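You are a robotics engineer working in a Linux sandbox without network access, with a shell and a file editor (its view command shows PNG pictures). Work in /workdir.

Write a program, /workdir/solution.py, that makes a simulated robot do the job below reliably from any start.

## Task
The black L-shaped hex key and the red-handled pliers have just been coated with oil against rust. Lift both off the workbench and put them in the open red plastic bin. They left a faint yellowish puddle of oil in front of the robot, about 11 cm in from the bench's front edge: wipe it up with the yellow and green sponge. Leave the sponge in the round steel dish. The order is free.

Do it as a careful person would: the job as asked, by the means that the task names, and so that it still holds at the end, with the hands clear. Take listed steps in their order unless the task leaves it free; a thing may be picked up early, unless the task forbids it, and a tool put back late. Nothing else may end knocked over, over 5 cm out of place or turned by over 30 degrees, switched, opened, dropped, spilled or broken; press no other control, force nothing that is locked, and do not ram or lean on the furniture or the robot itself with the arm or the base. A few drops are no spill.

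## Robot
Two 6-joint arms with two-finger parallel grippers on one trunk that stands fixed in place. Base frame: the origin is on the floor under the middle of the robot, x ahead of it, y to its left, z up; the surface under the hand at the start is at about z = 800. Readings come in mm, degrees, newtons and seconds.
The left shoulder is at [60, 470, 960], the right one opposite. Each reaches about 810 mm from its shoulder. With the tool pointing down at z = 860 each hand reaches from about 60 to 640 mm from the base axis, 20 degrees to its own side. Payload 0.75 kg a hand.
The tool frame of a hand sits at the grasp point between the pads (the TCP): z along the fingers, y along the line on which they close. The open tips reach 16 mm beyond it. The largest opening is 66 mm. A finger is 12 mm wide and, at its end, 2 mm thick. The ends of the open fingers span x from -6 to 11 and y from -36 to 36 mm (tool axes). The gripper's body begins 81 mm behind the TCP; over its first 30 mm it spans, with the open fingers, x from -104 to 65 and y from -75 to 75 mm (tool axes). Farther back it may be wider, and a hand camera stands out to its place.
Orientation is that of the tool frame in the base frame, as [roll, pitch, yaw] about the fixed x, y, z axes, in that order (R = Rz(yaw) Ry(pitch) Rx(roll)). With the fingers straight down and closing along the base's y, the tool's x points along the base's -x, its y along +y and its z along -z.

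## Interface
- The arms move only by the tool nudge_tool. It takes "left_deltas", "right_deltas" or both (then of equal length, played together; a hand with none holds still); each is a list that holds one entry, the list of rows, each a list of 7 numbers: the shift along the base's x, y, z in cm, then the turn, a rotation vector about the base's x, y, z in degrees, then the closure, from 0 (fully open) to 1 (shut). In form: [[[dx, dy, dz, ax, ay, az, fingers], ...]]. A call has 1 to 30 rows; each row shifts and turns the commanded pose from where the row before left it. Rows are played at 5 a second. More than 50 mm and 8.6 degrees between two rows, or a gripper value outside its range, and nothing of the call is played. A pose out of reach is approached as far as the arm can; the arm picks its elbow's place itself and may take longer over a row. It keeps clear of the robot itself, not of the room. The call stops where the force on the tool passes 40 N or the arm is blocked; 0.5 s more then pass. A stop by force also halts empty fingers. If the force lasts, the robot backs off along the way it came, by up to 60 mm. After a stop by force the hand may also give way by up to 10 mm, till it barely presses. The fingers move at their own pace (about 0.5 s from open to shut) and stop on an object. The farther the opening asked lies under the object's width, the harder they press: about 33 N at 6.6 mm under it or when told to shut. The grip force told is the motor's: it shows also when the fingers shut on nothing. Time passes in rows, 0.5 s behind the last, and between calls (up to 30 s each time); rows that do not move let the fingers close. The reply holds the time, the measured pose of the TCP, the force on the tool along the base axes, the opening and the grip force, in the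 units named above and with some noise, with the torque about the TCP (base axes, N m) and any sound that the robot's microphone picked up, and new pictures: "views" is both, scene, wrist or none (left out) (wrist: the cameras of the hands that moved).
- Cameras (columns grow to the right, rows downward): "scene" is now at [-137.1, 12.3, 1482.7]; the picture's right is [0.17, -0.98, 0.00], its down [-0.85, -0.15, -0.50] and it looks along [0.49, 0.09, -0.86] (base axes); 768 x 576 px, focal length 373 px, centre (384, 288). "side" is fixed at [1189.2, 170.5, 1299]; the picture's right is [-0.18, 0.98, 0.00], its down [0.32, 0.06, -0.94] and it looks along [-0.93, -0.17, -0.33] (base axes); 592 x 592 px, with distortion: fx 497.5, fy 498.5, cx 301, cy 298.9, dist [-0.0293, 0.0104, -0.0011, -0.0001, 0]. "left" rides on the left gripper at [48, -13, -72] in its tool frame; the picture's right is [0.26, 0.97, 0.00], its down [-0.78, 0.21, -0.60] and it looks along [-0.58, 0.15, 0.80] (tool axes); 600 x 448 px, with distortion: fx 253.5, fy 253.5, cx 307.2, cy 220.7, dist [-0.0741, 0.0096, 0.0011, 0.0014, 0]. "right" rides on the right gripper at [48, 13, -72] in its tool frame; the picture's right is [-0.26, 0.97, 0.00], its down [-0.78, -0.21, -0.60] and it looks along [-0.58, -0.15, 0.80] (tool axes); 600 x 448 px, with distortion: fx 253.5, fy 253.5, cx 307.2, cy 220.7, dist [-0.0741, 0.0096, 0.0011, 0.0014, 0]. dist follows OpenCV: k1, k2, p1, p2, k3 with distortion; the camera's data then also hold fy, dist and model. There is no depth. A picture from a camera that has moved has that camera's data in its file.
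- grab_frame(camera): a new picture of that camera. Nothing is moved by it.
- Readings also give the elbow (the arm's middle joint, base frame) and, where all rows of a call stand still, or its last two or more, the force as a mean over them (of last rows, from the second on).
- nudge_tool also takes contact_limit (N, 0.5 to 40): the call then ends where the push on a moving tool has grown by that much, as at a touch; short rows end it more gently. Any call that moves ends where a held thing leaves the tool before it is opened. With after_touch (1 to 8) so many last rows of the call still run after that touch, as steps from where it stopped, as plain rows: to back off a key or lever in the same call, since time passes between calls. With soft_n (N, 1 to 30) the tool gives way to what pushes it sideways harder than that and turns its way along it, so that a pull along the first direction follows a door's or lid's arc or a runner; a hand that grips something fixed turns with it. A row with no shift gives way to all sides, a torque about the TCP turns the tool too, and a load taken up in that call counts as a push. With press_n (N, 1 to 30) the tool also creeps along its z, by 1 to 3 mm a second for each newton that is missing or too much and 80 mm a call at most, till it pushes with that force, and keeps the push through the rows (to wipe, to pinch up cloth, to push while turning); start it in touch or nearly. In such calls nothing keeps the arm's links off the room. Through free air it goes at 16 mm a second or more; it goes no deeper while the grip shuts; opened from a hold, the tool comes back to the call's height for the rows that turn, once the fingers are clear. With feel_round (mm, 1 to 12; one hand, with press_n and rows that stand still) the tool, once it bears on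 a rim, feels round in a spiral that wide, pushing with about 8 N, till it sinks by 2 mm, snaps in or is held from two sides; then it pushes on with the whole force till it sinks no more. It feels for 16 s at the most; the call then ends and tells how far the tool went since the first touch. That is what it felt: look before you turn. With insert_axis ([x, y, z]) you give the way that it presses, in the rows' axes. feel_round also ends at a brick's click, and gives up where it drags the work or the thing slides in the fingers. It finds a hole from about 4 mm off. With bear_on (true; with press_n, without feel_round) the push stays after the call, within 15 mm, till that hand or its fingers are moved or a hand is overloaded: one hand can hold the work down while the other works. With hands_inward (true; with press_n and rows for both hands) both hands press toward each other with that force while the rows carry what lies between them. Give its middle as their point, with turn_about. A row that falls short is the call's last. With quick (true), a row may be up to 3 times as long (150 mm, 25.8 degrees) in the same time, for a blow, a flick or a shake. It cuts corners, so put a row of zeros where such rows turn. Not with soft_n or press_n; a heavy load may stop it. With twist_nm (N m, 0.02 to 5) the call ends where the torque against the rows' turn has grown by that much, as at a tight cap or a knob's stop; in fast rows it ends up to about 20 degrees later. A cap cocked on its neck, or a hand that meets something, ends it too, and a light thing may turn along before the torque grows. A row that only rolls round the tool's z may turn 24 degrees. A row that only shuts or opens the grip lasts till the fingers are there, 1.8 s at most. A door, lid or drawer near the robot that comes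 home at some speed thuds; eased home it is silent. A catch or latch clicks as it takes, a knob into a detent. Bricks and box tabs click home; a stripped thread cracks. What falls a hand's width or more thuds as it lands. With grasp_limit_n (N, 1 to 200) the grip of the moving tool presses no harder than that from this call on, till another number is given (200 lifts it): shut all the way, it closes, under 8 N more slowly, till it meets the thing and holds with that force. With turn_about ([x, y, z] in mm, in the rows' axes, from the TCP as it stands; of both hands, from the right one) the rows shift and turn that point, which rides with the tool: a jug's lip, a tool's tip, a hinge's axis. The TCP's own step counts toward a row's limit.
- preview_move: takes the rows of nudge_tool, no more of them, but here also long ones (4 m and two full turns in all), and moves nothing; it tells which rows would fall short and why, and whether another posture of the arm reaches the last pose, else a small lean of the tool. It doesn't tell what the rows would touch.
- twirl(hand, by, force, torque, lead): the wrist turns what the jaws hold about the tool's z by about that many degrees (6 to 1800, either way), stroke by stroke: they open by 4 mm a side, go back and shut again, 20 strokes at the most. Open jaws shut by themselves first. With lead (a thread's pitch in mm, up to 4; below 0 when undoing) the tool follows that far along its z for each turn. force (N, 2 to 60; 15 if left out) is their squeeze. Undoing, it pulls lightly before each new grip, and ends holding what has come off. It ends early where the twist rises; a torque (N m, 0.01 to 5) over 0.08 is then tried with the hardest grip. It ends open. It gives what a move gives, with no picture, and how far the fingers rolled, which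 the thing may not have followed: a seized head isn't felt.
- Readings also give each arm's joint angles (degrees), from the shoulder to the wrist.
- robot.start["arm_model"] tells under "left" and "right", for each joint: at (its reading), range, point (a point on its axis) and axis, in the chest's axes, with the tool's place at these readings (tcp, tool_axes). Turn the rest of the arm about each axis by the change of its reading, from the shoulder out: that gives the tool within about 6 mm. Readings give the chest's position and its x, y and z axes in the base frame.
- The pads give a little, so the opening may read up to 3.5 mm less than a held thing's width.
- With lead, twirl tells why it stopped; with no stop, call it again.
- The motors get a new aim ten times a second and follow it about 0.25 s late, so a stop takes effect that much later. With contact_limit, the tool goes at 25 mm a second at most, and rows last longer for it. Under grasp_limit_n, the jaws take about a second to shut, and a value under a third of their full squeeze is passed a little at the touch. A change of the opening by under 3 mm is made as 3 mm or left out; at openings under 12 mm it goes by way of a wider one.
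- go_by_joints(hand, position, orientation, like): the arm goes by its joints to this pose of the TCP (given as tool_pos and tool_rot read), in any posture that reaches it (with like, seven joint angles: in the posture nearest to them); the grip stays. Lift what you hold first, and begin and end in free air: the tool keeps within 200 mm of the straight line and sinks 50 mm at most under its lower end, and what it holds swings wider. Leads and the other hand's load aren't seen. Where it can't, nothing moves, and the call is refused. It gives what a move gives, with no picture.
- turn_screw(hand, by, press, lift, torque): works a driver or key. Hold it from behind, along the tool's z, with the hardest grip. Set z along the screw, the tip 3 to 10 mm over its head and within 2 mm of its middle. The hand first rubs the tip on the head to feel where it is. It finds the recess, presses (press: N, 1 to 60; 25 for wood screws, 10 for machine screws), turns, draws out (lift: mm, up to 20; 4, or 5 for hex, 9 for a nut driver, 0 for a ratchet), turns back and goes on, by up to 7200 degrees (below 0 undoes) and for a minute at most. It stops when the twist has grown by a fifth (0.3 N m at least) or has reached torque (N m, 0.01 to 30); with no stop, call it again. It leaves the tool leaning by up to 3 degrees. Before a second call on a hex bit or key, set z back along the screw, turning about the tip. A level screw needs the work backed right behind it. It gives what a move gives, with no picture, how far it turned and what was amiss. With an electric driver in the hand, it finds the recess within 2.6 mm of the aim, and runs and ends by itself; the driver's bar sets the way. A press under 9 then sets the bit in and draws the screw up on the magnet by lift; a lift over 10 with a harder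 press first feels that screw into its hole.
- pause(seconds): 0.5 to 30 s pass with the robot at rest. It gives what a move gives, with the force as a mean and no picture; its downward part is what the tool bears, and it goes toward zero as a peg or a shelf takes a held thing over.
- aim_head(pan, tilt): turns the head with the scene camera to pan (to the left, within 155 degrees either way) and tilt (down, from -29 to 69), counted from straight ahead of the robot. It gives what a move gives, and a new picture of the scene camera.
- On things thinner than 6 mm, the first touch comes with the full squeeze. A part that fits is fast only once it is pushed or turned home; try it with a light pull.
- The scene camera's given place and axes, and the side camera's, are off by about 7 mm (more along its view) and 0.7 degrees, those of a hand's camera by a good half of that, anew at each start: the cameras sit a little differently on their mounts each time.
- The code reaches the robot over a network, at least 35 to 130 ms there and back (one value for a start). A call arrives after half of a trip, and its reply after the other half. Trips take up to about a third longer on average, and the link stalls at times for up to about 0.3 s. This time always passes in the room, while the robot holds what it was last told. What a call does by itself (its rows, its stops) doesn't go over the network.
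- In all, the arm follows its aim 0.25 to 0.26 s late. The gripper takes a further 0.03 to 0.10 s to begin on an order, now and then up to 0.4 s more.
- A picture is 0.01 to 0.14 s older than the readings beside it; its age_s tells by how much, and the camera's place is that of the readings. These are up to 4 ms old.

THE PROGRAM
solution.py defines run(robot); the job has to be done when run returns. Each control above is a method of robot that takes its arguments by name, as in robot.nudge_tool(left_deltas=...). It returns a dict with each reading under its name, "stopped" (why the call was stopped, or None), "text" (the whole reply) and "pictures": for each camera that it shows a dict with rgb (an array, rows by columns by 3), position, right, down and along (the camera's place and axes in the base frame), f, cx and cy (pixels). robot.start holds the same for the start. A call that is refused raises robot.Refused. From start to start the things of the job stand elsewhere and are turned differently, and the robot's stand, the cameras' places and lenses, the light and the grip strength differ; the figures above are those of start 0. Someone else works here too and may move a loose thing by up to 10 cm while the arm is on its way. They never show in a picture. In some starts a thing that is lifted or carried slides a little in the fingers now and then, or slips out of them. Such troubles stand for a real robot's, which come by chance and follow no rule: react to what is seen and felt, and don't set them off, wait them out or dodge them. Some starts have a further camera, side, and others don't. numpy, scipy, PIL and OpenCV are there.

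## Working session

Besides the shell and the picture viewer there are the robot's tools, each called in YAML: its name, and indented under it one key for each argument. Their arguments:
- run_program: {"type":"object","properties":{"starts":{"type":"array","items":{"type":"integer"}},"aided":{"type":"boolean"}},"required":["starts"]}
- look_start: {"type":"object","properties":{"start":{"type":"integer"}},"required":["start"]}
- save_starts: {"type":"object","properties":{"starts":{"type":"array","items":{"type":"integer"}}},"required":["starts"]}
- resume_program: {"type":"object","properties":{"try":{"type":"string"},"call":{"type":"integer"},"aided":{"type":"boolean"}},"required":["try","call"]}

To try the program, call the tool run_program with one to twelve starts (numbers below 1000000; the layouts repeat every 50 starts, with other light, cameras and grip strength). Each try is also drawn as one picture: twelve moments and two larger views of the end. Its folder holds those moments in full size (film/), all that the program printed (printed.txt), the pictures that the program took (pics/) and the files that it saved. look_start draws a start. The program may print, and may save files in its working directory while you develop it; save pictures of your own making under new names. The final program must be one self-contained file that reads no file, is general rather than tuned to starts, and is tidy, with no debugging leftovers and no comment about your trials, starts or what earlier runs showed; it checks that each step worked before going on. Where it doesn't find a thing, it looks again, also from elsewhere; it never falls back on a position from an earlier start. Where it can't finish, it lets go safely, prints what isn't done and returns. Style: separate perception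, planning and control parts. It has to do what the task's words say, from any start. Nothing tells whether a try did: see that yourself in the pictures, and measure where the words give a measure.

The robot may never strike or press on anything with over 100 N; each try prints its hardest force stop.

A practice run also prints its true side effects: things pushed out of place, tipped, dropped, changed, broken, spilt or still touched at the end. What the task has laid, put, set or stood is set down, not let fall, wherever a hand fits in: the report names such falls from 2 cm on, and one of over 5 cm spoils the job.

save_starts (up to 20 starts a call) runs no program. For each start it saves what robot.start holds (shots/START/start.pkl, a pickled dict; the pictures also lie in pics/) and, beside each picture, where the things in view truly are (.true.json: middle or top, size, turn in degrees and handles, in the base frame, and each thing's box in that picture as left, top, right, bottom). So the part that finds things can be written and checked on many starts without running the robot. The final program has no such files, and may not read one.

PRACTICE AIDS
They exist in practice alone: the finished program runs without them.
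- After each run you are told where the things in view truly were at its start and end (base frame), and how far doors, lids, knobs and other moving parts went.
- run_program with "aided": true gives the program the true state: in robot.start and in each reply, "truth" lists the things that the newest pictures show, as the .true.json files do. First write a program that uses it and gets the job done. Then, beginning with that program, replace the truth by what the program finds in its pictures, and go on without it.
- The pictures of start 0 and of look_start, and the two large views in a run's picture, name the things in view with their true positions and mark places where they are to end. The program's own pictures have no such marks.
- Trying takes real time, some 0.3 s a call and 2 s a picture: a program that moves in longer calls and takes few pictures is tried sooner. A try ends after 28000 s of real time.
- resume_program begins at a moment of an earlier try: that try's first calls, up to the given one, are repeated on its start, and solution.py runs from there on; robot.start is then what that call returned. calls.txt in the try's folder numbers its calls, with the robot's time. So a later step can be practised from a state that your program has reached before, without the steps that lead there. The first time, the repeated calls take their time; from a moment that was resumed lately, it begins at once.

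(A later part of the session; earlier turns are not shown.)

```bash
cd /workdir && sed -n 420,885p solution.py
```

```text
    found = minimize(lambda x: -score(start + x * steps), simplex[0], method="Nelder-Mead",
                     options={"initial_simplex": simplex, "xatol": tolerance, "fatol": 1e-3})
    return start + found.x * steps


class View:
    """A picture with its camera. Tones are log(R/G), log(B/G) and log(G), less the wood's."""

    def __init__(self, picture, wood_tone=None):
        self.rgb = np.ascontiguousarray(picture["rgb"])
        self.position = np.array(picture["position"], float)
        axes = np.array([picture["right"], picture["down"], picture["along"]]).T
        self.axes = Rotation.from_matrix(axes).as_matrix()
        self.focal = np.array([picture["f"], picture.get("fy", picture["f"])])
        self.centre = np.array([picture["cx"], picture["cy"]])
        self.distortion = picture.get("dist")
        self.registered = False
        self.clear = np.ones(self.rgb.shape[:2], np.float32)
        red, green, blue = np.moveaxis(np.log(blur(self.rgb, 0.6) + 4), -1, 0)
        tones = np.dstack([red - green, blue - green, green])
        self.wood_tone = self._wood_tone(tones, wood_tone)
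        self.tones = tones - self.wood_tone

    def _wood_tone(self, tones, earlier):
        grid = Grid(ZONE_MIDDLE, (170, 500), 4)
        samples = self.from_above(tones, grid, 0)[self.from_above(self.clear, grid, 0) > 0.99]
        tone = np.array([0.11, -0.38, 4.8], np.float32) if earlier is None else earlier
        windows = [(0.25, 0.22, 1.1), (0.1, 0.12, 0.6)] if earlier is None else [(0.08, 0.1, 0.6)]
        for window in windows:
            alike = samples[np.all(np.abs(samples - tone) < window, axis=1)]
            if len(alike) > 300:
                tone = np.median(alike, axis=0)
        return tone

    def project(self, points):
        seen = (points - self.position) @ self.axes
        x, y = np.moveaxis(np.clip(seen[..., :2] / np.maximum(seen[..., 2:], 1e-3), -2, 2), -1, 0)
        if self.distortion is not None:
            k1, k2, p1, p2, k3 = self.distortion
            r2 = x * x + y * y
            gain = 1 + r2 * (k1 + r2 * (k2 + r2 * k3))
            x, y = (x * gain + 2 * p1 * x * y + p2 * (r2 + 2 * x * x),
                    y * gain + p1 * (r2 + 2 * y * y) + 2 * p2 * x * y)
        return np.stack([x, y], -1) * self.focal + self.centre

    def from_above(self, image, grid, height):
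        """The image resampled on a level plane; zero outside the picture."""
        pixels = self.project(at_height(grid.points, height)).astype(np.float32)
        return cv2.remap(image, pixels[..., 0], pixels[..., 1], cv2.INTER_LINEAR)

    def sample(self, image, points):
        return map_coordinates(image, np.moveaxis(self.project(points), -1, 0)[::-1], order=1)

    def hide(self, parts, margin):
        """Marks what these convex parts cover as not in view."""
        covered = np.zeros(self.clear.shape, np.uint8)
        for part in parts:
            cv2.fillConvexPoly(covered, cv2.convexHull(self.project(part).round().astype(np.int32)), 1)
        self.clear[cv2.dilate(covered, disc(margin)) > 0] = 0

    @cached_property
    def colours(self):
        """For each colour, how surely each pixel has it."""
        u, v, light = np.moveaxis(self.tones, -1, 0)
        red, green = ramp(u, 0.14, 0.34), ramp(u, -0.18, -0.34) * ramp(v, 0.35, 0.25)
        grey = ramp(v, 0.08, 0.2) * ramp(np.abs(u + 0.1), 0.25, 0.15)
        yellow = ramp(0.2 * np.clip(light, 0, 0.5) - v, 0.12, 0.24) * (1 - green) * (1 - red)
        wood = (np.abs(u) < 0.11) & (v < 0.13) & (v > -0.25) & (light > -0.85) & (light < 0.45)
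        framed = cv2.erode(binary_fill_holes(red > 0.3).astype(np.float32), disc(1))    # as the bin's label is
        return {"red": red, "within red": np.maximum(red, framed), "green": green, "yellow": yellow,
                "steel": grey, "wood": wood.astype(np.float32)}


# ---- where the cameras are -----------------------------------------------------------

CHANGE_UNITS = (5, 5, 5, 0.03, 0.03, 0.03)    # like amounts of a camera's shift and of its turn


def wood_grain(view, grid, finest):
    """The bench's grain from above, at even contrast, and where it shows."""
    wood = cv2.morphologyEx(view.colours["wood"], cv2.MORPH_CLOSE, np.ones((2, 2), np.uint8))
    shows = view.from_above(cv2.erode(wood, np.ones((5, 5), np.uint8)) * view.clear, grid, 0) > 0.99
    light = view.from_above(view.tones[..., 2], grid, 0)
    grain = (masked_blur(light, shows, finest / grid.step) - masked_blur(light, shows, 9 / grid.step)) * shows
    contrast = np.sqrt(masked_blur(grain * grain, shows, 20 / grid.step)) + 0.01
    return np.clip(grain / contrast, -2, 2).astype(np.float32), shows.astype(np.float32)


def match_patches(grain, shows, reference, reference_shows, reach, size=26):
    """For patches of grain: their places, their places in the reference, and the likeness."""
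    padded, matches = np.pad(reference, reach), []
    for i, j in product(*(range(0, n - size, size // 2) for n in grain.shape)):
        patch, mask = grain[i:i + size, j:j + size], shows[i:i + size, j:j + size]
        if mask.mean() < 0.5 or reference_shows[i:i + size, j:j + size].mean() < 0.5:
            continue
        area = padded[i:i + size + 2 * reach, j:j + size + 2 * reach]
        energy = np.maximum(cv2.matchTemplate(area * area, mask, cv2.TM_CCORR), 0.2 * size * size)
        like = cv2.matchTemplate(area, patch, cv2.TM_CCORR) / np.sqrt((patch * patch).sum() * energy + 1e-6)
        u, v = np.unravel_index(like.argmax(), like.shape)
        if like[u, v] > 0.3 and 0 < u < 2 * reach and 0 < v < 2 * reach:
            fine = [(a - c) / (2 * (a - 2 * b + c) - 1e-9) for a, b, c in (like[u - 1:u + 2, v], like[u, v - 1:v + 2])]
            place = np.argwhere(mask).mean(0) + (i, j)
            matches.append([*place, *(place + (u - reach, v - reach) + fine), like[u, v]])
    matches = np.array(matches).reshape(-1, 5)
    return matches[:, :2], matches[:, 2:4], matches[:, 4]


def grid_under(view):
    height = view.position[2] - BENCH
    return Grid(view.position + view.axes[:, 2] * height * 0.6, min(300, 1.3 * height + 40), 2.0)


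def on_bench(position, rays, change):
    """Where a camera's rays meet the bench once the camera is shifted and turned by the change."""
    start, ways = position + change[:3], rays @ turned(change[3:]).T
    return start[:2] + ways[:, :2] * ((BENCH - start[2]) / ways[:, 2:])


def tempered(misses, likeness, scale):
    """Residuals in which misses far beyond the scale count for little."""
    square = (misses * misses).sum(1) + 1e-9
    return (misses * (2 * likeness * np.sqrt(np.log1p(square / scale ** 2) / square))[:, None]).ravel()


def register(view, reference, doubt, doubt_angle):
    """Corrects the view's camera so that its wood grain lies on the reference's. False if it can't."""
    position, axes, grid = view.position, view.axes, grid_under(view)
    known = wood_grain(reference, grid, 1.5)
    change, agree = np.zeros(6), np.zeros(0, bool)
    widest = 2 * doubt + 2 * doubt_angle * (position[2] - BENCH)
    for reach, scales in ((widest, (12, 6, 3)), (12, (4, 2)), (6, (1.5,))):
        here, there, likeness = match_patches(*wood_grain(view, grid, 2.2), *known, int(reach / grid.step))
        if len(here) < 10:
            agree = np.zeros(0, bool)
            break
        rays = (at_height(grid.xy(here), 0) - view.position) @ view.axes @ axes.T

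        def misses(x):
            return on_bench(position, rays, x) - grid.xy(there)

        def residuals(x, scale):
            return np.r_[tempered(misses(x), likeness, scale), x[:3] / doubt, x[3:] / doubt_angle]

        for scale in scales:
            change = least_squares(residuals, change, args=(scale,), method="lm", max_nfev=200, x_scale=CHANGE_UNITS).x
        view.position, view.axes = position + change[:3], turned(change[3:]) @ axes
        agree = (np.linalg.norm(misses(change), axis=1) < 2.5) & (likeness > 0.55)
    if agree.sum() >= 14 and agree.mean() > 0.55:
        return True
    view.position, view.axes = position, axes
    return False


def mount_error(head, looks):
    """The shift and turn that put the head's camera right.

    Each look is a hand's view registered to the head's, and how far that took the hand from its reading.
    With the head's camera right, the grain has the same shape in both and the hands are where they read."""
    pairs = []
    for view, shift in looks:
        grid = grid_under(view)
        here, there, likeness = match_patches(*wood_grain(view, grid, 2.2), *wood_grain(head, grid, 1.5), 4)
        pairs.append((view.position, at_height(grid.xy(here), 0) - view.position,
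                      at_height(grid.xy(there), 0) - head.position, likeness, shift))

    def residuals(x):
        parts, scale = [x[:3] / 7, x[3:6] / (0.7 * DEG)], 1 + x[2] / (head.position[2] - BENCH)
        for (position, rays, head_rays, likeness, shift), change in zip(pairs, x[6:].reshape(-1, 6)):
            misses = on_bench(position, rays, change) - on_bench(head.position, head_rays, x[:6])
            parts += [tempered(misses / scale, likeness, 1.0), (shift + change[:3]) / 7]
        return np.concatenate(parts)

    units = np.tile(CHANGE_UNITS, 1 + len(pairs))
    return least_squares(residuals, 0 * units, x_scale=units).x[:6]


def camera_offset(view, tcp, tool, sign):
    """How far a hand's camera sits from its nominal place (tool axes), by the open fingertips.

    Returns the offset and how crisply the fingertips showed."""
    outline = TIP_OUTLINE * [1, sign, 1]
    share = np.linspace(0.1, 0.9, 9)[:, None]
    bright = np.log(blur(view.rgb.max(2), 0.8) + 10)

    def contrast(image, offset):
        pixels = view.project((outline - offset) @ tool.T + tcp)
        starts, ways = pixels[:, :-1, None], np.diff(pixels, axis=1)[:, :, None]
        outward = ways[..., ::-1] * [1, -1] / np.linalg.norm(ways, axis=-1, keepdims=True)
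        outward *= 1.5 * sign * np.array([1, -1])[:, None, None, None]
        outer, inner = (map_coordinates(image, np.moveaxis(starts + ways * share + s * outward, -1, 0)[::-1], order=1)
                        for s in (1, -1))
        return np.clip(outer - inner, -1, 1.5).mean()

    soft = blur(bright, 2)
    offset = max(corners(span(-9, 9, 1.5), span(-7.5, 7.5, 1.5), span(-9, 9, 3)), key=lambda o: contrast(soft, o))
    for image in (soft, bright):
        offset = climb(lambda o: contrast(image, o), offset, (1, 1, 1))
    return offset, contrast(bright, offset)


# ---- where the things are ------------------------------------------------------------

@lru_cache(None)
def template(mark, radius):
    """Points in and round a mark, with weights that sum to 1/2 and to -1/2."""
    axis = span(-radius - mark.rim, radius + mark.rim, 1.5)
    points = np.stack(np.meshgrid(axis, axis), -1).reshape(-1, 2)
    depth = mark.outline(points)
    inside, around = (depth < 0) & (depth > -mark.hollow), (depth > 0) & (depth < mark.rim)
    weights = inside / inside.sum() / 2 - around / around.sum() / 2
    return points[inside | around], weights[inside | around]


def evidence(view, mark, grid, floor):
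    """From above: 1 where the mark's colour shows and -1 where another does; and what is in view."""
    height = floor + mark.height
    clear = (view.from_above(view.clear, grid, height) > 0.99).astype(np.float32)
    if mark.colour == "thin dark":
        red_light = view.from_above(view.tones[..., 0] + view.tones[..., 2], grid, height)
        darker = cv2.morphologyEx(red_light, cv2.MORPH_BLACKHAT, disc(10 / grid.step))
        grey = view.from_above(view.colours["steel"], grid, height)
        off_platform = grid.points[..., 0] > PLATFORM_EDGE + 35
        has = (ramp(darker + 0.4 * grey, 0.3, 0.8) * off_platform).astype(np.float32)
    else:
        has = view.from_above(view.colours[mark.colour], grid, height)
    return (2 * has - 1) * clear, clear


def refine_flat(view, thing):
    """The best fit of a flat mark close to where the thing is thought to lie.

    What the part in view leaves open stays as it was."""
    kind = thing.kind
    grid = Grid(thing.xy, kind.radius + 40, 1.0)
    points, weights = template(kind.mark, kind.radius)
    sharp, seen = evidence(view, kind.mark, grid, thing.floor)
    inside = weights > 0

    def placed(pose):
        return Thing(kind, *pose[:3], thing.side, thing.floor, np.clip(pose[3], 0, PLIERS_SPREAD) * kind.hinged)

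    def fit(image, pose):
        cells = grid.index(placed(pose).world(points)).T
        has, shows = (map_coordinates(layer, cells, order=1) for layer in (image, seen))
        shares = [has[part].sum() / max(shows[part].sum(), 0.15 * part.sum()) for part in (inside, ~inside)]
        return (shares[0] - shares[1]) / 2, shows[inside].mean()

    def score(image, pose):
        return fit(image, pose)[0] - (placed(pose).shift_from(thing) / 80) ** 2 - 1e-3 * abs(pose[3] - thing.spread)

    pose = (thing.x, thing.y, thing.yaw, thing.spread)
    for image, step in ((blur(sharp, 2.5), 3), (blur(sharp, 0.8), 1)):
        pose = climb(lambda p: score(image, p), pose, (step, step, step * DEG, 2 * step * DEG), 0.05)
    match, visible = fit(sharp, pose)
    return replace(placed(pose), match=match, visible=visible)


def find_flat(view, kind, middle, half, floor):
    """The best fit of a flat mark anywhere in an area."""
    grid = Grid(middle, np.add(half, 40), 3.0)
    image, _ = evidence(view, kind.mark, grid, floor)
    points, weights = template(kind.mark, kind.radius)
    size = 2 * int((kind.radius + kind.mark.rim + 10) / grid.step) + 1
    peaks = []
    for yaw, side, spread in product(np.arange(0, kind.symmetry, 5 * DEG) if kind.symmetry else [0.0],
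                                     (1, -1) if kind.handed else (1,),
                                     np.linspace(0, PLIERS_SPREAD, 4 if kind.hinged else 1)):
        shape, kernel = Thing(kind, 0, 0, yaw, side, floor, spread), np.zeros((size, size), np.float32)
        np.add.at(kernel, tuple(np.round(shape.world(points) / grid.step).astype(int).T + size // 2), weights)
        score = cv2.filter2D(image, -1, kernel, borderType=cv2.BORDER_CONSTANT)
        best = np.unravel_index(score.argmax(), score.shape)
        x, y = grid.xy(best)
        peaks.append((score[best], replace(shape, x=x, y=y)))
    rivals = []
    for _, thing in sorted(peaks, key=lambda peak: -peak[0]):
        if len(rivals) < 3 and all(thing.shift_from(other) > 40 for other in rivals):
            rivals.append(thing)
    return max((refine_flat(view, thing) for thing in rivals), key=lambda t: t.match * t.visible)


def refine_solid(view, thing, doubt=80.0, size=200):
    """The best fit of a thing's coloured silhouette within about doubt of where it is thought to lie."""
    colours = [colour for colour, _ in thing.kind.blocks]
    pixels = view.project(np.vstack(thing.solids()))
    zoom = size / (1.5 * np.ptp(pixels, axis=0).max() + 1)
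    origin = (pixels.min(0) + pixels.max(0) - size / zoom) / 2
    to_window = np.array([[zoom, 0, -zoom * origin[0]], [0, zoom, -zoom * origin[1]]])
    clear = cv2.warpAffine(view.clear, to_window, (size, size))
    has = {colour: masked_blur(cv2.warpAffine(view.colours[colour], to_window, (size, size)), clear, size / 120) * clear
           for colour in set(colours)}

    def placed(pose):
        return replace(thing, x=pose[0], y=pose[1], yaw=pose[2])

    def fit(pose):
        """Agreeing less disagreeing pixels, those in view, and all of the silhouette."""
        parts, drawn = placed(pose).solids(), np.zeros((size, size), np.uint8)
        outward = parts[-1].mean(0) - parts[0].mean(0)
        face = max(parts[0] @ outward)
        for i in range(len(parts))[::1 if view.position @ outward > face else -1]:
            outline = cv2.convexHull(np.round((view.project(parts[i]) - origin) * zoom * 16).astype(np.int32))
            cv2.fillConvexPoly(drawn, outline, 1 + colours.index(colours[i]), shift=4)
        agreeing, in_view = sum(has[c][drawn == 1 + colours.index(c)].sum() for c in has), clear[drawn > 0].sum()
        return 2 * agreeing - in_view, in_view, np.count_nonzero(drawn)

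    pose = (thing.x, thing.y, thing.yaw)
    area = fit(pose)[2] + 1
    for step in (doubt / 12, 2.0):
        pose = climb(lambda p: fit(p)[0] / area - (placed(p).shift_from(thing) / doubt) ** 2 / 2,
                     pose, (step, step, step / thing.kind.radius), 0.15)
    balance, in_view, area = fit(pose)
    return replace(placed(pose), match=balance / max(in_view, sum(has.values()).sum(), 1), visible=in_view / (area + 1))


def find_solid(view, kind, middle, half, floor):
    """The best fit of a silhouette, in any posture, to the largest patches of its colours."""
    grid = Grid(middle, half, 4.0)
    coloured = sum(view.colours[colour] for colour in dict(kind.blocks)) * view.clear
    patches = cv2.morphologyEx((view.from_above(coloured, grid, floor + kind.height / 2) > 0.5).astype(np.uint8),
                               cv2.MORPH_OPEN, disc(kind.radius / 30))
    _, _, stats, middles = cv2.connectedComponentsWithStats(patches)
    places = grid.xy(middles[1 + np.argsort(-stats[1:, cv2.CC_STAT_AREA])[:2], ::-1])
    fits = [refine_solid(view, Thing(posture, *place, yaw, floor=floor), 240, 80) for place, posture, yaw in
            product(places, SPONGE_POSTURES if kind == SPONGE else [kind], np.arange(0, 2 * np.pi, 45 * DEG))
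            if yaw < posture.symmetry or kind is BIN]
    best = sorted(fits, key=lambda t: -t.match * t.visible)[:3]
    return max((refine_solid(view, thing) for thing in best), key=lambda t: t.match * t.visible, default=None)


def refine(view, thing):
    return (refine_solid if thing.kind.blocks else refine_flat)(view, thing)


def find(view, kind, middle=ZONE_MIDDLE, half=ZONE_HALF, floor=0.0):
    """The thing in an area, or None if nothing there is enough like it."""
    thing = (find_solid if kind.blocks else find_flat)(view, kind, middle, half, floor)
    return thing if thing and thing.match * np.sqrt(thing.visible) > kind.least_match else None


def track(view, known, middle=ZONE_MIDDLE, half=ZONE_HALF):
    """A known thing as this view shows it; known if its place isn't in view, None if it is gone."""
    near, other = refine(view, known), find(view, known.kind, middle, half, known.floor)
    hidden = near.visible < 0.2
    if other and other.shift_from(near) > 5 and (hidden or other.match > near.match + 0.1):
        return other
    return known if hidden else near if near.match > 0.7 * known.kind.least_match else None


def follow_up(view, kind, known):
    """Where the thing is by the head camera: known as long as the view doesn't contradict it."""
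    seen = track(view, known) if known else find(view, kind)
    return known if known and seen and seen.shift_from(known) < 12 else seen


def shows_in_bin(view, kind, box):
    """Whether this view, from above, shows the tool lying in the bin."""
    seen = find(view, PLIERS_ON_RED if kind is PLIERS else kind, box.xy, 90, BIN_FLOOR + 2)
    return bool(seen) and box.distance(seen.world((45, 0))) < -8


def broad_patches(colour):
    """Where a colour shows, less the thin patches that reflections make."""
    return cv2.morphologyEx((blur(colour, 2) > 0.5).astype(np.uint8), cv2.MORPH_OPEN, disc(25))


def denting_finger(view, pose):
    """The side, along the tool's y, of a finger that has landed on the sponge and dents it; 0 for none."""
    face = max((broad_patches(view.colours[colour]) for colour in ("green", "yellow")), key=np.sum)
    outlines, _ = cv2.findContours(face, cv2.RETR_EXTERNAL, cv2.CHAIN_APPROX_NONE)
    depths = {0: 5.5}    # pixels
    for outline, side in product(sorted(outlines, key=cv2.contourArea)[-1:], (-1, 1)):
        tip = view.project(pose[:3] + orientation(pose) @ (0, side * MAX_OPENING / 2, -8))
        near = np.linalg.norm(outline[:, 0] - tip, axis=1) < 65
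        if near.any() and not near.all():
            hull = cv2.convexHull(outline[~near])
            depths[side] = max(cv2.pointPolygonTest(hull, point, True) for point in outline[near, 0].astype(float))
    return max(depths, key=depths.get)


def sponge_hangs(view, pose, floor):
    """Whether the sponge looks larger than it can while it lies on the floor under the hand."""
    patches = broad_patches(view.colours["green"] + view.colours["yellow"])
    return view.from_above(patches, Grid(pose, 110, 1.0), floor + SPONGE.height).sum() > 8500


# ---- the oil -------------------------------------------------------------------------

OIL = Grid((430, 0), (230, 400), 2.0)
OIL_INSET = 110.0    # about how far in from the bench's front edge the puddle is said to be
FAINTEST_OIL = 0.024


def widened(mask, by):
    return cv2.dilate(mask.astype(np.uint8), disc(by / OIL.step)) > 0


def oil_film(views, things):
    """How much yellower than the rest of its plank the bare bench is."""
    red, blue, light = np.moveaxis(np.mean([view.from_above(view.tones, OIL, 0) for view in views], axis=0), -1, 0)
    bare = np.min([view.from_above(view.colours["wood"] * view.clear, OIL, 0) for view in views], axis=0) > 0.99
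    for thing in things:
        bare &= thing.distance(OIL.points) > thing.kind.height / 6
    bare = cv2.erode(bare.astype(np.uint8), disc(1)) > 0
    bare &= masked_blur(light, bare, 3) > masked_blur(light, bare, 40) - 0.3    # not in shadow
    bare &= masked_blur(red, bare, 3) < masked_blur(red, bare, 40) + 0.025     # nor lit by something red
    blue, film = masked_blur(blue, bare, 1.2), np.zeros(OIL.shape)
    for _ in range(3):
        film = masked_blur(blue, bare & (film < 0.015), (2, 25)) - blue
    return cv2.morphologyEx(film * bare, cv2.MORPH_OPEN, disc(2))


def find_puddle(film, expected, sources):
    """The strongest patch of film, by preference where the things lay that dripped, and how strong it is."""
    likely = 0.5 * ramp(np.linalg.norm(OIL.points - expected, axis=-1), 350, 180)
    for thing in sources:
        likely = np.maximum(likely, ramp(thing.distance(OIL.points), 120, 20))
    peak = np.unravel_index((blur(film, 8) * likely).argmax(), OIL.shape)
    distance = np.linalg.norm(OIL.points - OIL.xy(peak), axis=-1)
    strength = np.percentile(film[distance < 20], 75)
    oily = ((film > 0.4 * strength) & (distance < 70)) | (distance < 20)
    _, labels = cv2.connectedComponents(widened(oily, 6).astype(np.uint8))
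    return labels == labels[peak], strength


def oil_left(film, puddle, strength):
    """Where film still shows in and round the puddle; specks don't count."""
    oily = (film > max(0.35 * strength, FAINTEST_OIL)) & widened(puddle, 15)
    return cv2.morphologyEx(oily.astype(np.uint8), cv2.MORPH_OPEN, disc(2)) > 0


# ---- the bench and what else stands on it --------------------------------------------

GROUND = Grid((450, 0), (500, 900), 2.0)
OVERHANG = 44.0


def front_edge(view):
    """The x of the bench's front edge, where its top gives way to something darker."""
    grid = Grid((300, 0), (140, 300), 2.0)
    light = view.from_above(view.tones[..., 2], grid, 0)
    profile = np.ma.median(np.ma.array(light, mask=view.from_above(view.clear, grid, 0) < 0.99), axis=1).filled(0)
    dark = np.convolve(profile < np.median(profile[-40:]) - 0.25, np.ones(5), "valid") == 5
    return grid.xy((np.flatnonzero(dark).max(initial=0) + 4, 0))[0]


def map_clutter(view, edge):
    """The most that can stand on the bench, from all that isn't wood. What is tall may overhang."""
    coarse = Grid(GROUND.xy(np.array(GROUND.shape) // 2), (500, 900), 4.0)
    x, y = np.moveaxis(coarse.points, -1, 0)
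    light = view.tones[..., 2]
    large = cv2.morphologyEx(view.clear * (1 - view.colours["wood"]) * (light < 0.3), cv2.MORPH_OPEN, disc(2))
    small = (cv2.morphologyEx(light, cv2.MORPH_BLACKHAT, disc(8)) > 0.4) * cv2.erode(view.clear, disc(7))
    small = cv2.dilate(cv2.morphologyEx(small, cv2.MORPH_OPEN, np.ones((3, 3), np.uint8)), disc(3))
    other = cv2.morphologyEx(np.maximum(large, small), cv2.MORPH_CLOSE, disc(8))
    standing = (x > edge + 25) & ((np.abs(y) < ZONE_HALF[1]) | (x > ZONE_MIDDLE[0]))
    heights = np.zeros(coarse.shape, np.float32)
    for height in range(0, 300, 10):
        standing &= view.from_above(other, coarse, height) > 0.5
        heights += 10 * standing
    heights = np.maximum(heights, cv2.dilate(heights * (heights > 100), disc(OVERHANG / coarse.step)))
    heights = np.maximum(heights, PLATFORM_HEIGHT * (x < PLATFORM_EDGE)).astype(np.float32)
    return cv2.resize(heights, GROUND.shape[::-1], interpolation=cv2.INTER_NEAREST)


# ======================================================================================
# Planning
```

```bash
cd /workdir && sed -n 885,1390p solution.py
```

```text
# Planning
# ======================================================================================

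class Terrain:
    """The heights over the bench that a hand and its load have to clear, and the poses tried so far."""

    def __init__(self, edge, clutter, things, tried=()):
        self.edge, self.heights, self.wider = edge, clutter.copy(), {}
        self.tried = np.reshape(tried, (-1, 6))
        for thing in things:
            low, high = (GROUND.index(thing.xy + way * thing.kind.radius).astype(int) for way in (-1, 1))
            window = tuple(slice(max(a, 0), b + 1) for a, b in zip(low, high))
            self.heights[window] += thing.heights(GROUND.points[window])

    def lowest(self, points, places, margin):
        """How low the fingertips can go at each place, with these points about them staying clear."""
        if margin not in self.wider:
            heights = cv2.dilate(self.heights, disc(margin / GROUND.step))
            self.wider[margin] = heights + (heights > 25) * np.float32(margin / 2)
        stride = (GROUND.shape[1], 1)
        cells = np.round(GROUND.index(places)).astype(int) @ stride
        cells = cells[:, None] + np.round(points[:, :2] / GROUND.step).astype(int) @ stride
        return BENCH + (self.wider[margin].take(cells, mode="clip") - points[:, 2].astype(np.float32)).max(1)

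    def from_edge(self, points, places):
        """How far in from the bench's front edge all the points lie, at each place."""
        return places[:, 0] + points[:, 0].min() - self.edge

    def staleness(self, pose, places):
        """The cost, at each place, of a pose like one that has been tried again and again."""
        apart = np.linalg.norm(places[:, None] - self.tried[:, :2], axis=-1) / 25
        askew = np.linalg.norm(wrap(pose[3:] - self.tried[:, 3:]), axis=-1) / (20 * DEG)
        return 4 * np.maximum(np.exp(-apart ** 2 - askew ** 2).sum(1) - 2, 0)


@dataclass(frozen=True)
class Grip:
    """A way to hold a thing."""
    kind: Kind
    side: int
    hold: Hold
    turn: float
    lean: float        # about the line on which the fingers close
    roll: float
    opening: float

    def pose(self, thing):
        """The hand's pose that holds the thing so while it lies flat."""
        yaw = thing.yaw + self.turn
        corner = 5 * abs(np.sin(self.lean)) + self.opening / 2 * abs(np.sin(self.roll))
        height = thing.floor + max(self.hold.height, corner)
        return np.r_[thing.world(self.hold.point), BENCH + height, yaw, spin(yaw) @ (self.roll, self.lean)]

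    def in_hand(self, local, height):
        """Points of the held thing in tool axes, measured from between the fingertips."""
        thing = Thing(self.kind, 0, 0, 0, self.side)
        pose = self.pose(thing)
        return (at_height(thing.world(local), height) - pose[:3]) @ orientation(pose)

    @cached_property
    def load(self):
        return np.vstack([self.in_hand(self.kind.footprint, height) for height in (0, self.kind.height)])

    @cached_property
    def dangling(self):
        """About where the load's long end would hang if it swung between the fingers."""
        return corners((-30, 30), (-20, 20), (0.75 * np.abs(self.load[:, 0]).max(),))

    def points(self, arm, loaded):
        if not loaded:
            return hand_points(arm.sign, self.opening)
        return np.vstack([self.load, hand_points(arm.sign, self.hold.release)])

    def thing_at(self, pose):
        """Where the held thing lies if the hand lets go in this pose."""
        origin, ahead = self.in_hand([(0, 0), (1, 0)], 0) @ orientation(pose).T + pose[:3]
        return Thing(self.kind, *origin[:2], np.arctan2(*(ahead - origin)[1::-1]), self.side)


@dataclass(frozen=True)
class Plan:
    cost: float = np.inf
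    pose: np.ndarray = None
    arm: Arm = None
    grip: Grip = None

    def __bool__(self):
        return bool(np.isfinite(self.cost))


def cheapest(plans):
    return min(plans, key=lambda plan: plan.cost, default=Plan())


def best_place(costs, pose, places, arm, grip):
    best = np.argmin(costs)
    return Plan(costs[best], np.r_[places[best], pose[2:]], arm, grip)


def strain(arm, pose, places):
    """The cost of stretching the arm and rolling the wrist to take this pose at each place."""
    wrist = arm.wrist(at_height(places, pose[2] - BENCH), orientation(pose))
    stretch = np.linalg.norm(wrist, axis=1)
    roll = np.abs(wrap(pose[3] - np.arctan2(wrist[:, 1], wrist[:, 0])))
    cost = 4 * ramp(stretch, REACH - 60, REACH) ** 2 + 8 * ramp(stretch, EASY_REACH, REACH)
    cost += ramp(roll, 110 * DEG, WRIST_ROLL)
    return np.where((stretch <= REACH) & (stretch > 200) & (roll <= WRIST_ROLL), cost, np.inf)


def crowding(pose, places, points, terrain):
    """The cost of coming close to other things in this pose at each place."""
    cost, close, points = np.zeros(len(places)), np.arange(len(places)), points @ orientation(pose).T
    for margin, price in ((24, 0.5), (14, 1.5), (8, 4), (4, np.inf)):
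        if len(close):
            close = close[terrain.lowest(points, places[close], margin) > pose[2] + 1.5]
            cost[close] += price
    return cost


def effort(arm, pose, places, points, terrain):
    cost = strain(arm, pose, places) + terrain.staleness(pose, places)
    reached = np.isfinite(cost)
    cost[reached] += crowding(pose, places[reached], points, terrain)
    return cost


def skew(arm, pose, places):
    """The cost of a sponge that doesn't point at the shoulder: along that line the arm drags and swerves."""
    x, y = (places - arm.shoulder[:2]).T
    return 3 * np.sin(pose[3] - np.arctan2(y, x)) ** 2


def grips(thing):
    """The ways to hold a thing, each with the cost of its awkwardness; the easiest come first."""
    ways = []
    for hold in (hold for hold in thing.kind.holds if thing.spread <= hold.most_spread):
        rolls = [(0, 0)] + [(way * roll, cost) for roll, cost in hold.rolls for way in (-1, 1)]
        for (opening, narrow), (roll, uneven), half, lean in product(hold.openings, rolls, (0, np.pi), range(-40, 41, 8)):
            grip = Grip(thing.kind, thing.side, hold, hold.direction + half, lean * DEG, roll * DEG, opening)
            ways.append((hold.cost + narrow + uneven + (lean / 18) ** 2, grip))
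    return sorted(ways, key=lambda way: way[0])


def plan_picks(arm, thing, terrain, count):
    """The best few ways, all unlike each other, for this arm to take the thing."""
    best = defaultdict(Plan)
    for cost, grip in grips(thing):
        manner = (grip.turn, grip.lean)
        if cost < best[manner].cost:
            pose = grip.pose(thing)
            cost += effort(arm, pose, pose[None, :2], grip.points(arm, False), terrain)[0]
            best[manner] = cheapest([best[manner], Plan(cost, pose, arm, grip)])
    return sorted(filter(None, best.values()), key=lambda plan: plan.cost)[:count]


def plan_drop(arm, grip, box, terrain):
    """Where in the bin to let go of a tool: as low as the hand can get, and with one end on the floor."""
    places = box.world(Grid((0, 0), (48, 36), 6).points.reshape(-1, 2))
    hand, floor, plans = hand_points(arm.sign, grip.hold.release), BENCH + BIN_FLOOR, []
    hand = hand[hand[:, 2] > -160]
    for turn, lean, roll in product(range(0, 360, 15), (0, -10, 10, -20, 20), (0, -8, 8)):
        yaw = box.yaw + turn * DEG
        pose = np.r_[box.xy, BENCH + 70, yaw, spin(yaw) @ (roll * DEG, lean * DEG)]
        tool = orientation(pose)
        load, points = grip.load @ tool.T, hand @ tool.T
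        cost = strain(arm, pose, places) + terrain.staleness(pose, places) + (lean / 20) ** 2 + (roll / 8) ** 2
        fit = np.isfinite(cost)
        fit[fit] = terrain.lowest(load, places[fit], 8) < BENCH + 70
        if fit.any():
            bare, loaded = (np.array([terrain.lowest(part, places[fit], margin) for margin in (4, 8, 14)])
                            for part in (points, load))
            levels, low, high = np.maximum(bare, loaded), load[:, 2].min(), load[:, 2].max()
            falls = levels + (low + high - grip.kind.height) / 2 - floor
            gap = np.maximum(np.maximum(bare[1], levels[0]) + low - floor, 0) * ramp(falls[0], 8, 24)
            cost = cost[fit] + (0.15, 0.1, 0.05) @ np.clip(falls, 12, 90) + 0.3 * gap + 10 * ramp(falls[0], 34, 42)
            cost[falls[0] > 43] = np.inf
            plans.append(best_place(cost, at_level(pose, levels[0, cost.argmin()]), places[fit], arm, grip))
    return cheapest(plans)


def plan_rest(arm, grip, terrain, near, receiver=None):
    """A free place on the bench to set a thing down, where the receiving arm can take it well."""
    shifts = Grid((380, 0), (160, 400), 20).points.reshape(-1, 2)
    takers = [(cost, way) for cost, way in grips(Thing(grip.kind, 0, 0, 0, grip.side))
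              if cost < 2 and receiver]
    plans = []
    for yaw in np.arange(0, 2 * np.pi, 15 * DEG):
        thing = Thing(grip.kind, 0, 0, yaw, grip.side)
        pose = grip.pose(thing)
        places = shifts + pose[:2]
        cost = effort(arm, pose, places, grip.points(arm, True), terrain) + np.linalg.norm(places - near, axis=1) / 300
        cost += skew(arm, pose, places) * (grip.kind == SPONGE)
        inset = terrain.from_edge(grip.load @ orientation(pose).T, places)
        cost += np.where(inset > 5, 2 * ramp(inset, 40, 5), np.inf)
        fit = np.isfinite(cost)
        if fit.any() and receiver:
            cost[fit] += np.min([extra + effort(receiver, way.pose(thing), shifts[fit] + way.pose(thing)[:2],
                                                way.points(receiver, False), terrain) for extra, way in takers], axis=0)
        plans.append(best_place(cost, pose, places, arm, grip))
    return cheapest(plans)


def plan_delivery(arm, grip, box, terrain, near):
    """Into the bin or, if this arm can't do that well, to where the other arm can take over."""
    drop = plan_drop(arm, grip, box, terrain)
    if box.y * arm.sign > 0:
        return drop
    relay = plan_rest(arm, grip, terrain, near, arm.other)
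    return cheapest([drop, replace(relay, cost=relay.cost + 18)])


def plan_stowing(tool, box, terrain):
    """The way to take a tool that gets it into the bin best."""
    return cheapest(replace(pick, cost=pick.cost + plan_delivery(arm, pick.grip, box, terrain, tool.xy).cost)
                    for arm in (LEFT, RIGHT) for pick in plan_picks(arm, tool, terrain, 9))


def plan_dish(arm, grip, dish, terrain):
    plans, points = [], hand_points(arm.sign, grip.hold.release)
    for yaw in np.arange(0, 2 * np.pi, 15 * DEG):
        pose = grip.pose(Thing(grip.kind, dish.x, dish.y, yaw, floor=DISH_FLOOR))
        place = pose[None, :2]
        plans.append(best_place(effort(arm, pose, place, points, terrain) + skew(arm, pose, place), pose, place, arm, grip))
    return cheapest(plans)


def longest_run(allowed):
    """The indices of the longest unbroken stretch of allowed places."""
    runs = np.split(np.arange(len(allowed)), np.flatnonzero(np.diff(allowed)) + 1)
    return max((run[allowed[run]] for run in runs), key=len)


def plan_wipe(arm, grip, oil, terrain):
    """Broadside strokes to and fro over the oily points; the plan's pose is the row of their ends."""
    plans, step, sinking = [], 8.0, 6.0
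    points = np.vstack([grip.load, hand_points(arm.sign, grip.hold.widths[1]) + (0, 0, sinking)])
    for yaw in np.arange(0, 2 * np.pi, 15 * DEG):
        sponge = Thing(grip.kind, *oil.mean(0), yaw)
        pose, local = grip.pose(sponge), sponge.local(oil)
        (left, near), (right, far) = local.min(0), local.max(0)
        inset = min(25, (right - left) / 2)
        lanes = []
        for lane in sorted(span(left + inset, right - inset, 40), key=abs):
            stops = np.array([(lane, y) for y in span(near - 20, far + 20, step)])
            places = sponge.world(stops + grip.hold.point)
            costs = strain(arm, pose, places) + skew(arm, pose, places)
            costs[terrain.from_edge(grip.load @ orientation(pose).T, places) < -10] = np.inf
            lanes.append((stops, places, costs, crowding(pose, places, points, terrain)))
        for most_crowded in (0, 0.5, 2):
            ends, cost, rubbed = [], 0.0, np.zeros(len(oil))
            for stops, places, costs, crowded in lanes:
                run = longest_run(np.isfinite(costs) & (crowded <= most_crowded))
                if len(run) > 3:
                    ends.append([np.r_[places[i], pose[2:]] for i in (run[0], run[-1])])
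                    cost += costs[run].mean()
                    rubbed += step * (grip.kind.outline(local[:, None] - stops[run]) < -5).sum(1)
            if ends:
                cost = cost / len(ends) + 2 * most_crowded + 60 * (1 - ramp(rubbed, 0, 30).mean())
                plans.append(Plan(cost, np.array(ends), arm, grip))
    return cheapest(plans)


def plan_sponging(sponge, oil, dish, terrain):
    """The way to take the sponge that serves best for the wiping, if any is due, and for the dish."""
    plans = []
    for arm in (LEFT, RIGHT):
        for pick in plan_picks(arm, sponge, terrain, 18):
            cost = pick.cost + plan_dish(arm, pick.grip, dish, terrain).cost
            if oil is not None and np.isfinite(cost):
                cost += plan_wipe(arm, pick.grip, oil, terrain).cost
            plans.append(replace(pick, cost=cost))
    return cheapest(plans)


def search_spots(box):
    """Places to look at from close by: in the bin, behind it, and then all over the bench."""
    by_bin = [box.xy, box.xy * (1 + 170 / np.linalg.norm(box.xy))] if box else []
    return by_bin + list(np.array([(500, 100), (480, -130), (330, -100), (500, -380), (300, -380), (330, 520)], float))


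def plan_viewpoint(spot):
    """The nearer arm, and a pose from which its camera looks down on the spot."""
    arm = LEFT if spot[1] > 0 else RIGHT
    outward = (spot - arm.shoulder[:2]) / np.linalg.norm(spot - arm.shoulder[:2])
    return arm, np.r_[spot - 50 * outward, BENCH + 190, np.arctan2(outward[1], outward[0]), 0, 0]


def plan_route(arm, start, goal, points, terrain, least):
    """Up, across at a level that clears everything on the way, and to over the goal."""
    start, goal = arm.unwound(start), arm.unwound(goal)
    count = int(max(np.linalg.norm(goal[:2] - start[:2]) / 25, np.abs(goal[3:] - start[3:]).max() / (10 * DEG))) + 2
    line, level = np.linspace(start, goal, count), least
    for _ in range(2):
        route = [arm.within_reach(at_level(pose, level)) for pose in line]
        level = max(least, 22 + max(terrain.lowest(points @ orientation(p).T, p[None, :2], 24)[0] for p in route))
    levels = np.maximum(level, np.linspace(start[2], level, count))
    return [arm.within_reach(at_level(pose, z)) for pose, z in zip(line, levels)]


# ======================================================================================
# Control
# ======================================================================================

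class Setback(Exception):
    """A step didn't work; the job looks again and goes on from what it finds."""


class Impasse(Setback):
    """A setback that another try is unlikely to get over."""


class Link:
    """The robot and its newest readings."""

    def __init__(self, robot):
        self.robot, self.reply = robot, robot.start

    def call(self, control, **arguments):
        try:
            self.reply = getattr(self.robot, control)(**arguments)
        except self.robot.Refused as refusal:
            raise Setback(f"the robot refused a call: {refusal}") from refusal
        return self.reply

    def head_picture(self):
        return self.robot.grab_frame(camera="scene")["pictures"]["scene"]


class Hand:
    """A hand, moved in the working frame: its readings are corrected by what its camera sees."""

    SLACK = 16.0     # of a lift is lost to the joints' friction
    FRICTION = 6.0   # N that a hand reads as upward push while it sinks through free air
    STIFFNESS = 0.5  # N more push for each mm that the command lies deeper

    def __init__(self, link, arm):
        self.link, self.arm = link, arm
        self.shift, self.twist = np.zeros(3), np.eye(3)
        self.camera_offsets = []
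        self.aside = 0.6 * arm.sign    # along the tool's y, from where the camera sees the sponge to where it is
        self.opening = MAX_OPENING
        self.stopped = None
        self.grip = None
        self.firm = None    # width of the grip, for as long as it can be trusted

    def reading(self, name):
        return np.array(self.link.reply[f"{self.arm.name}_{name}"], float)

    def _as_read(self):
        tool = Rotation.from_euler("xyz", self.reading("tool_rot"), degrees=True).as_matrix()
        return self.reading("tool_pos"), tool

    @property
    def pose(self):
        tcp, tool = self._as_read()
        return self.arm.unwound(as_pose(tcp + tool @ TIP + self.shift, self.twist @ tool))

    @property
    def points(self):
        if not self.grip:
            return hand_points(self.arm.sign, self.opening)
        return np.vstack([self.grip.points(self.arm, True), self.grip.dangling])

    def _near_parts(self):
        parts = [part - TIP for part in finger_parts(self.reading("width"))]
        return parts + [self.grip.load] if self.grip else parts

    def solids(self):
        """The arm, the hand and its load as convex point sets."""
        pose = self.pose
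        tool, joint = orientation(pose), corners(*[(-35, 35)] * 3)
        parts = self._near_parts() + [part - TIP for part in body_parts(self.arm.sign)]
        ends = (self.arm.shoulder, self.arm.shoulder + self.arm.wrist(pose[:3], tool))
        links = [np.vstack([joint + self.reading("elbow"), joint + end]) for end in ends]
        return [part @ tool.T + pose[:3] for part in parts] + links

    def _send(self, rows, **options):
        closure = float(1 - self.opening / MAX_OPENING)
        deltas = [[[*map(float, row), closure] for row in rows]]
        return self.link.call("nudge_tool", **{f"{self.arm.name}_deltas": deltas}, **options)["stopped"]

    def _check_grip(self):
        """Fingers that have lost their load close; those that were only loose for a moment don't."""
        def changed():
            return self.firm and abs(self.reading("width") - self.firm) > self.grip.hold.give

        if changed() or self.reading("gripper_force") < 1.5 or self.link.reply["stopped"]:
            self._send(np.zeros((6, 6)))
        name = self.grip.kind.name
        if self.reading("width") < 3.5:
            self.grip = self.firm = None
            raise Setback(f"the {name} slipped out of the fingers")
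        if changed():
            self.firm = None
            raise Setback(f"the {name} slid in the fingers")

    def _play(self, rows, **options):
        """False if the robot stopped before the last row."""
        self.stopped = next(filter(None, (self._send(rows[i:i + 30], **options) for i in range(0, len(rows), 30))), None)
        if self.grip:
            self._check_grip()
        return not self.stopped

    def follow(self, poses, pace=25.0, **options):
        """Moves through the poses at pace mm a row; False if the robot stopped on the way."""
        chain = [self.pose]
        for pose in map(self.arm.unwound, poses):
            way = pose - chain[-1]
            count = max(np.linalg.norm(way[:3]) / pace, np.linalg.norm(way[3:]) / (min(pace, 25) * 0.3 * DEG))
            chain += list(np.linspace(chain[-1], pose, int(count) + 2)[1:])
        tools = [self.twist.T @ orientation(pose) for pose in chain]
        tcps = [pose[:3] - tool @ TIP for pose, tool in zip(chain, tools)]
        turns = [Rotation.from_matrix(b @ a.T).as_rotvec(degrees=True) for a, b in zip(tools, tools[1:])]
        return self._play(np.hstack([np.diff(tcps, axis=0) / 10, turns]), **options)

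    def move(self, poses, pace=25.0, **options):
        if not self.follow(poses, pace, **options):
            raise Setback(f"the {self.arm.name} arm was stopped: {self.stopped}")

    def lift(self, level):
        """Straight up; near the bench in short steps, since the hand swerves as its joints come loose."""
        spot = self.pose
        for _ in range(15):
            if self.pose[2] < min(level - 5, BENCH + 60):
                self.follow([at_level(spot, self.pose[2] + np.clip((level - self.pose[2]) / 2, 7, 12))], 8)
        for _ in range(3):
            if self.pose[2] < level - 5:
                self.move([self.arm.within_reach(at_level(spot, level + self.SLACK))], 20)

    def sink(self, goal, level, tolerance=np.inf):
        """Down over the goal in short steps, each taking out the error that is left.

        Ends at the level, within tolerance of the goal's line, or resting lightly on what bears the hand."""
        unmet = 0.0
        for _ in range(40):
            before = self.pose[2]
            if before < level + 1.5 and np.linalg.norm(self.pose[:2] - goal[:2]) < tolerance or before < level - 4:
                return
            step = np.clip(before - level + 1, 0.5, 15 if before > level + 35 else 8)
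            self.move([self.arm.within_reach(at_level(goal, before - step))], step / 2 + 0.5)
            gained, push = before - self.pose[2], self.reading("ft_force")[2] - self.FRICTION
            unmet = (gained < 0.7 * step) * unmet + step - gained
            if push > 4.5 and unmet > 0.5:
                self.move([at_level(self.pose, self.pose[2] + np.clip((push - 3) / self.STIFFNESS, 0, unmet))], 8)
                return

    def descend(self, goal, level, allowance, tolerance=np.inf):
        """Sinks to the level, or to a touch no more than allowance above it; a loose load may touch sooner."""
        self.sink(goal, level, tolerance)
        if self.pose[2] > level + allowance and (self.firm or not self.grip):
            self.firm = None
            raise Setback(f"the {self.arm.name} hand met something on its way down")

    def rub(self, goal):
        """Presses the load on the bench and slides it to the goal; returns how often the robot stopped.

        Friction leaves the first stroke short, so a second one makes up the rest."""
        stops = 0
        for _ in range(2):
            if np.linalg.norm(self.pose[:2] - goal[:2]) > 6:
                stops += not self.follow([at_level(goal, self.pose[2])], 15, press_n=2, insert_axis=[0, 0, -1])
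        return stops

    def shut(self, force):
        """Returns the width at which the fingers come to rest."""
        self.opening = 0.0
        for _ in range(2):
            self._play(np.zeros((4, 6)), grasp_limit_n=force)
        return float(self.reading("width"))

    def take_hold(self, grip):
        width = self.shut(grip.hold.force)
        if grip.hold.widths[0] < width < grip.hold.widths[1]:
            self.grip, self.firm = grip, width
        return bool(self.grip)

    def open(self, opening):
        self.opening, self.grip, self.firm = opening, None, None
        self._play(np.zeros((4, 6)), grasp_limit_n=FULL_FORCE)

    def open_rising(self, opening):
        """Opens once the hand has begun to rise, so that its first swerve is over."""
        self.grip = None
        self.lift(self.pose[2] + 10)
        self.open(opening)

    def look(self, reference):
        """The hand camera's view in the working frame; it also renews the correction of the readings."""
        self._play(np.zeros((1, 6)), views="wrist")
        view = View(self.link.reply["pictures"][self.arm.name], reference.wood_tone)
        tcp, tool = self._as_read()
        if len(self.camera_offsets) < 5 and not self.grip and self.reading("width") > MAX_OPENING - 1:
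            offset, contrast = camera_offset(view, tcp, tool, self.arm.sign)
            if contrast > 0.55:
                self.camera_offsets.append(offset)
        if self.camera_offsets:
            view.position = view.position + tool @ np.median(self.camera_offsets, axis=0)
        tip, axes = tcp + tool @ TIP, view.axes
        lever = view.position - tip
        view.hide([part @ tool.T + tip for part in self._near_parts()], 6)
        view.position, view.axes = tip + self.shift + self.twist @ lever, self.twist @ axes
        view.registered = register(view, reference, 10, 4 * DEG)
        self.twist = view.axes @ axes.T
        self.shift = view.position - self.twist @ lever - tip
        return view
```

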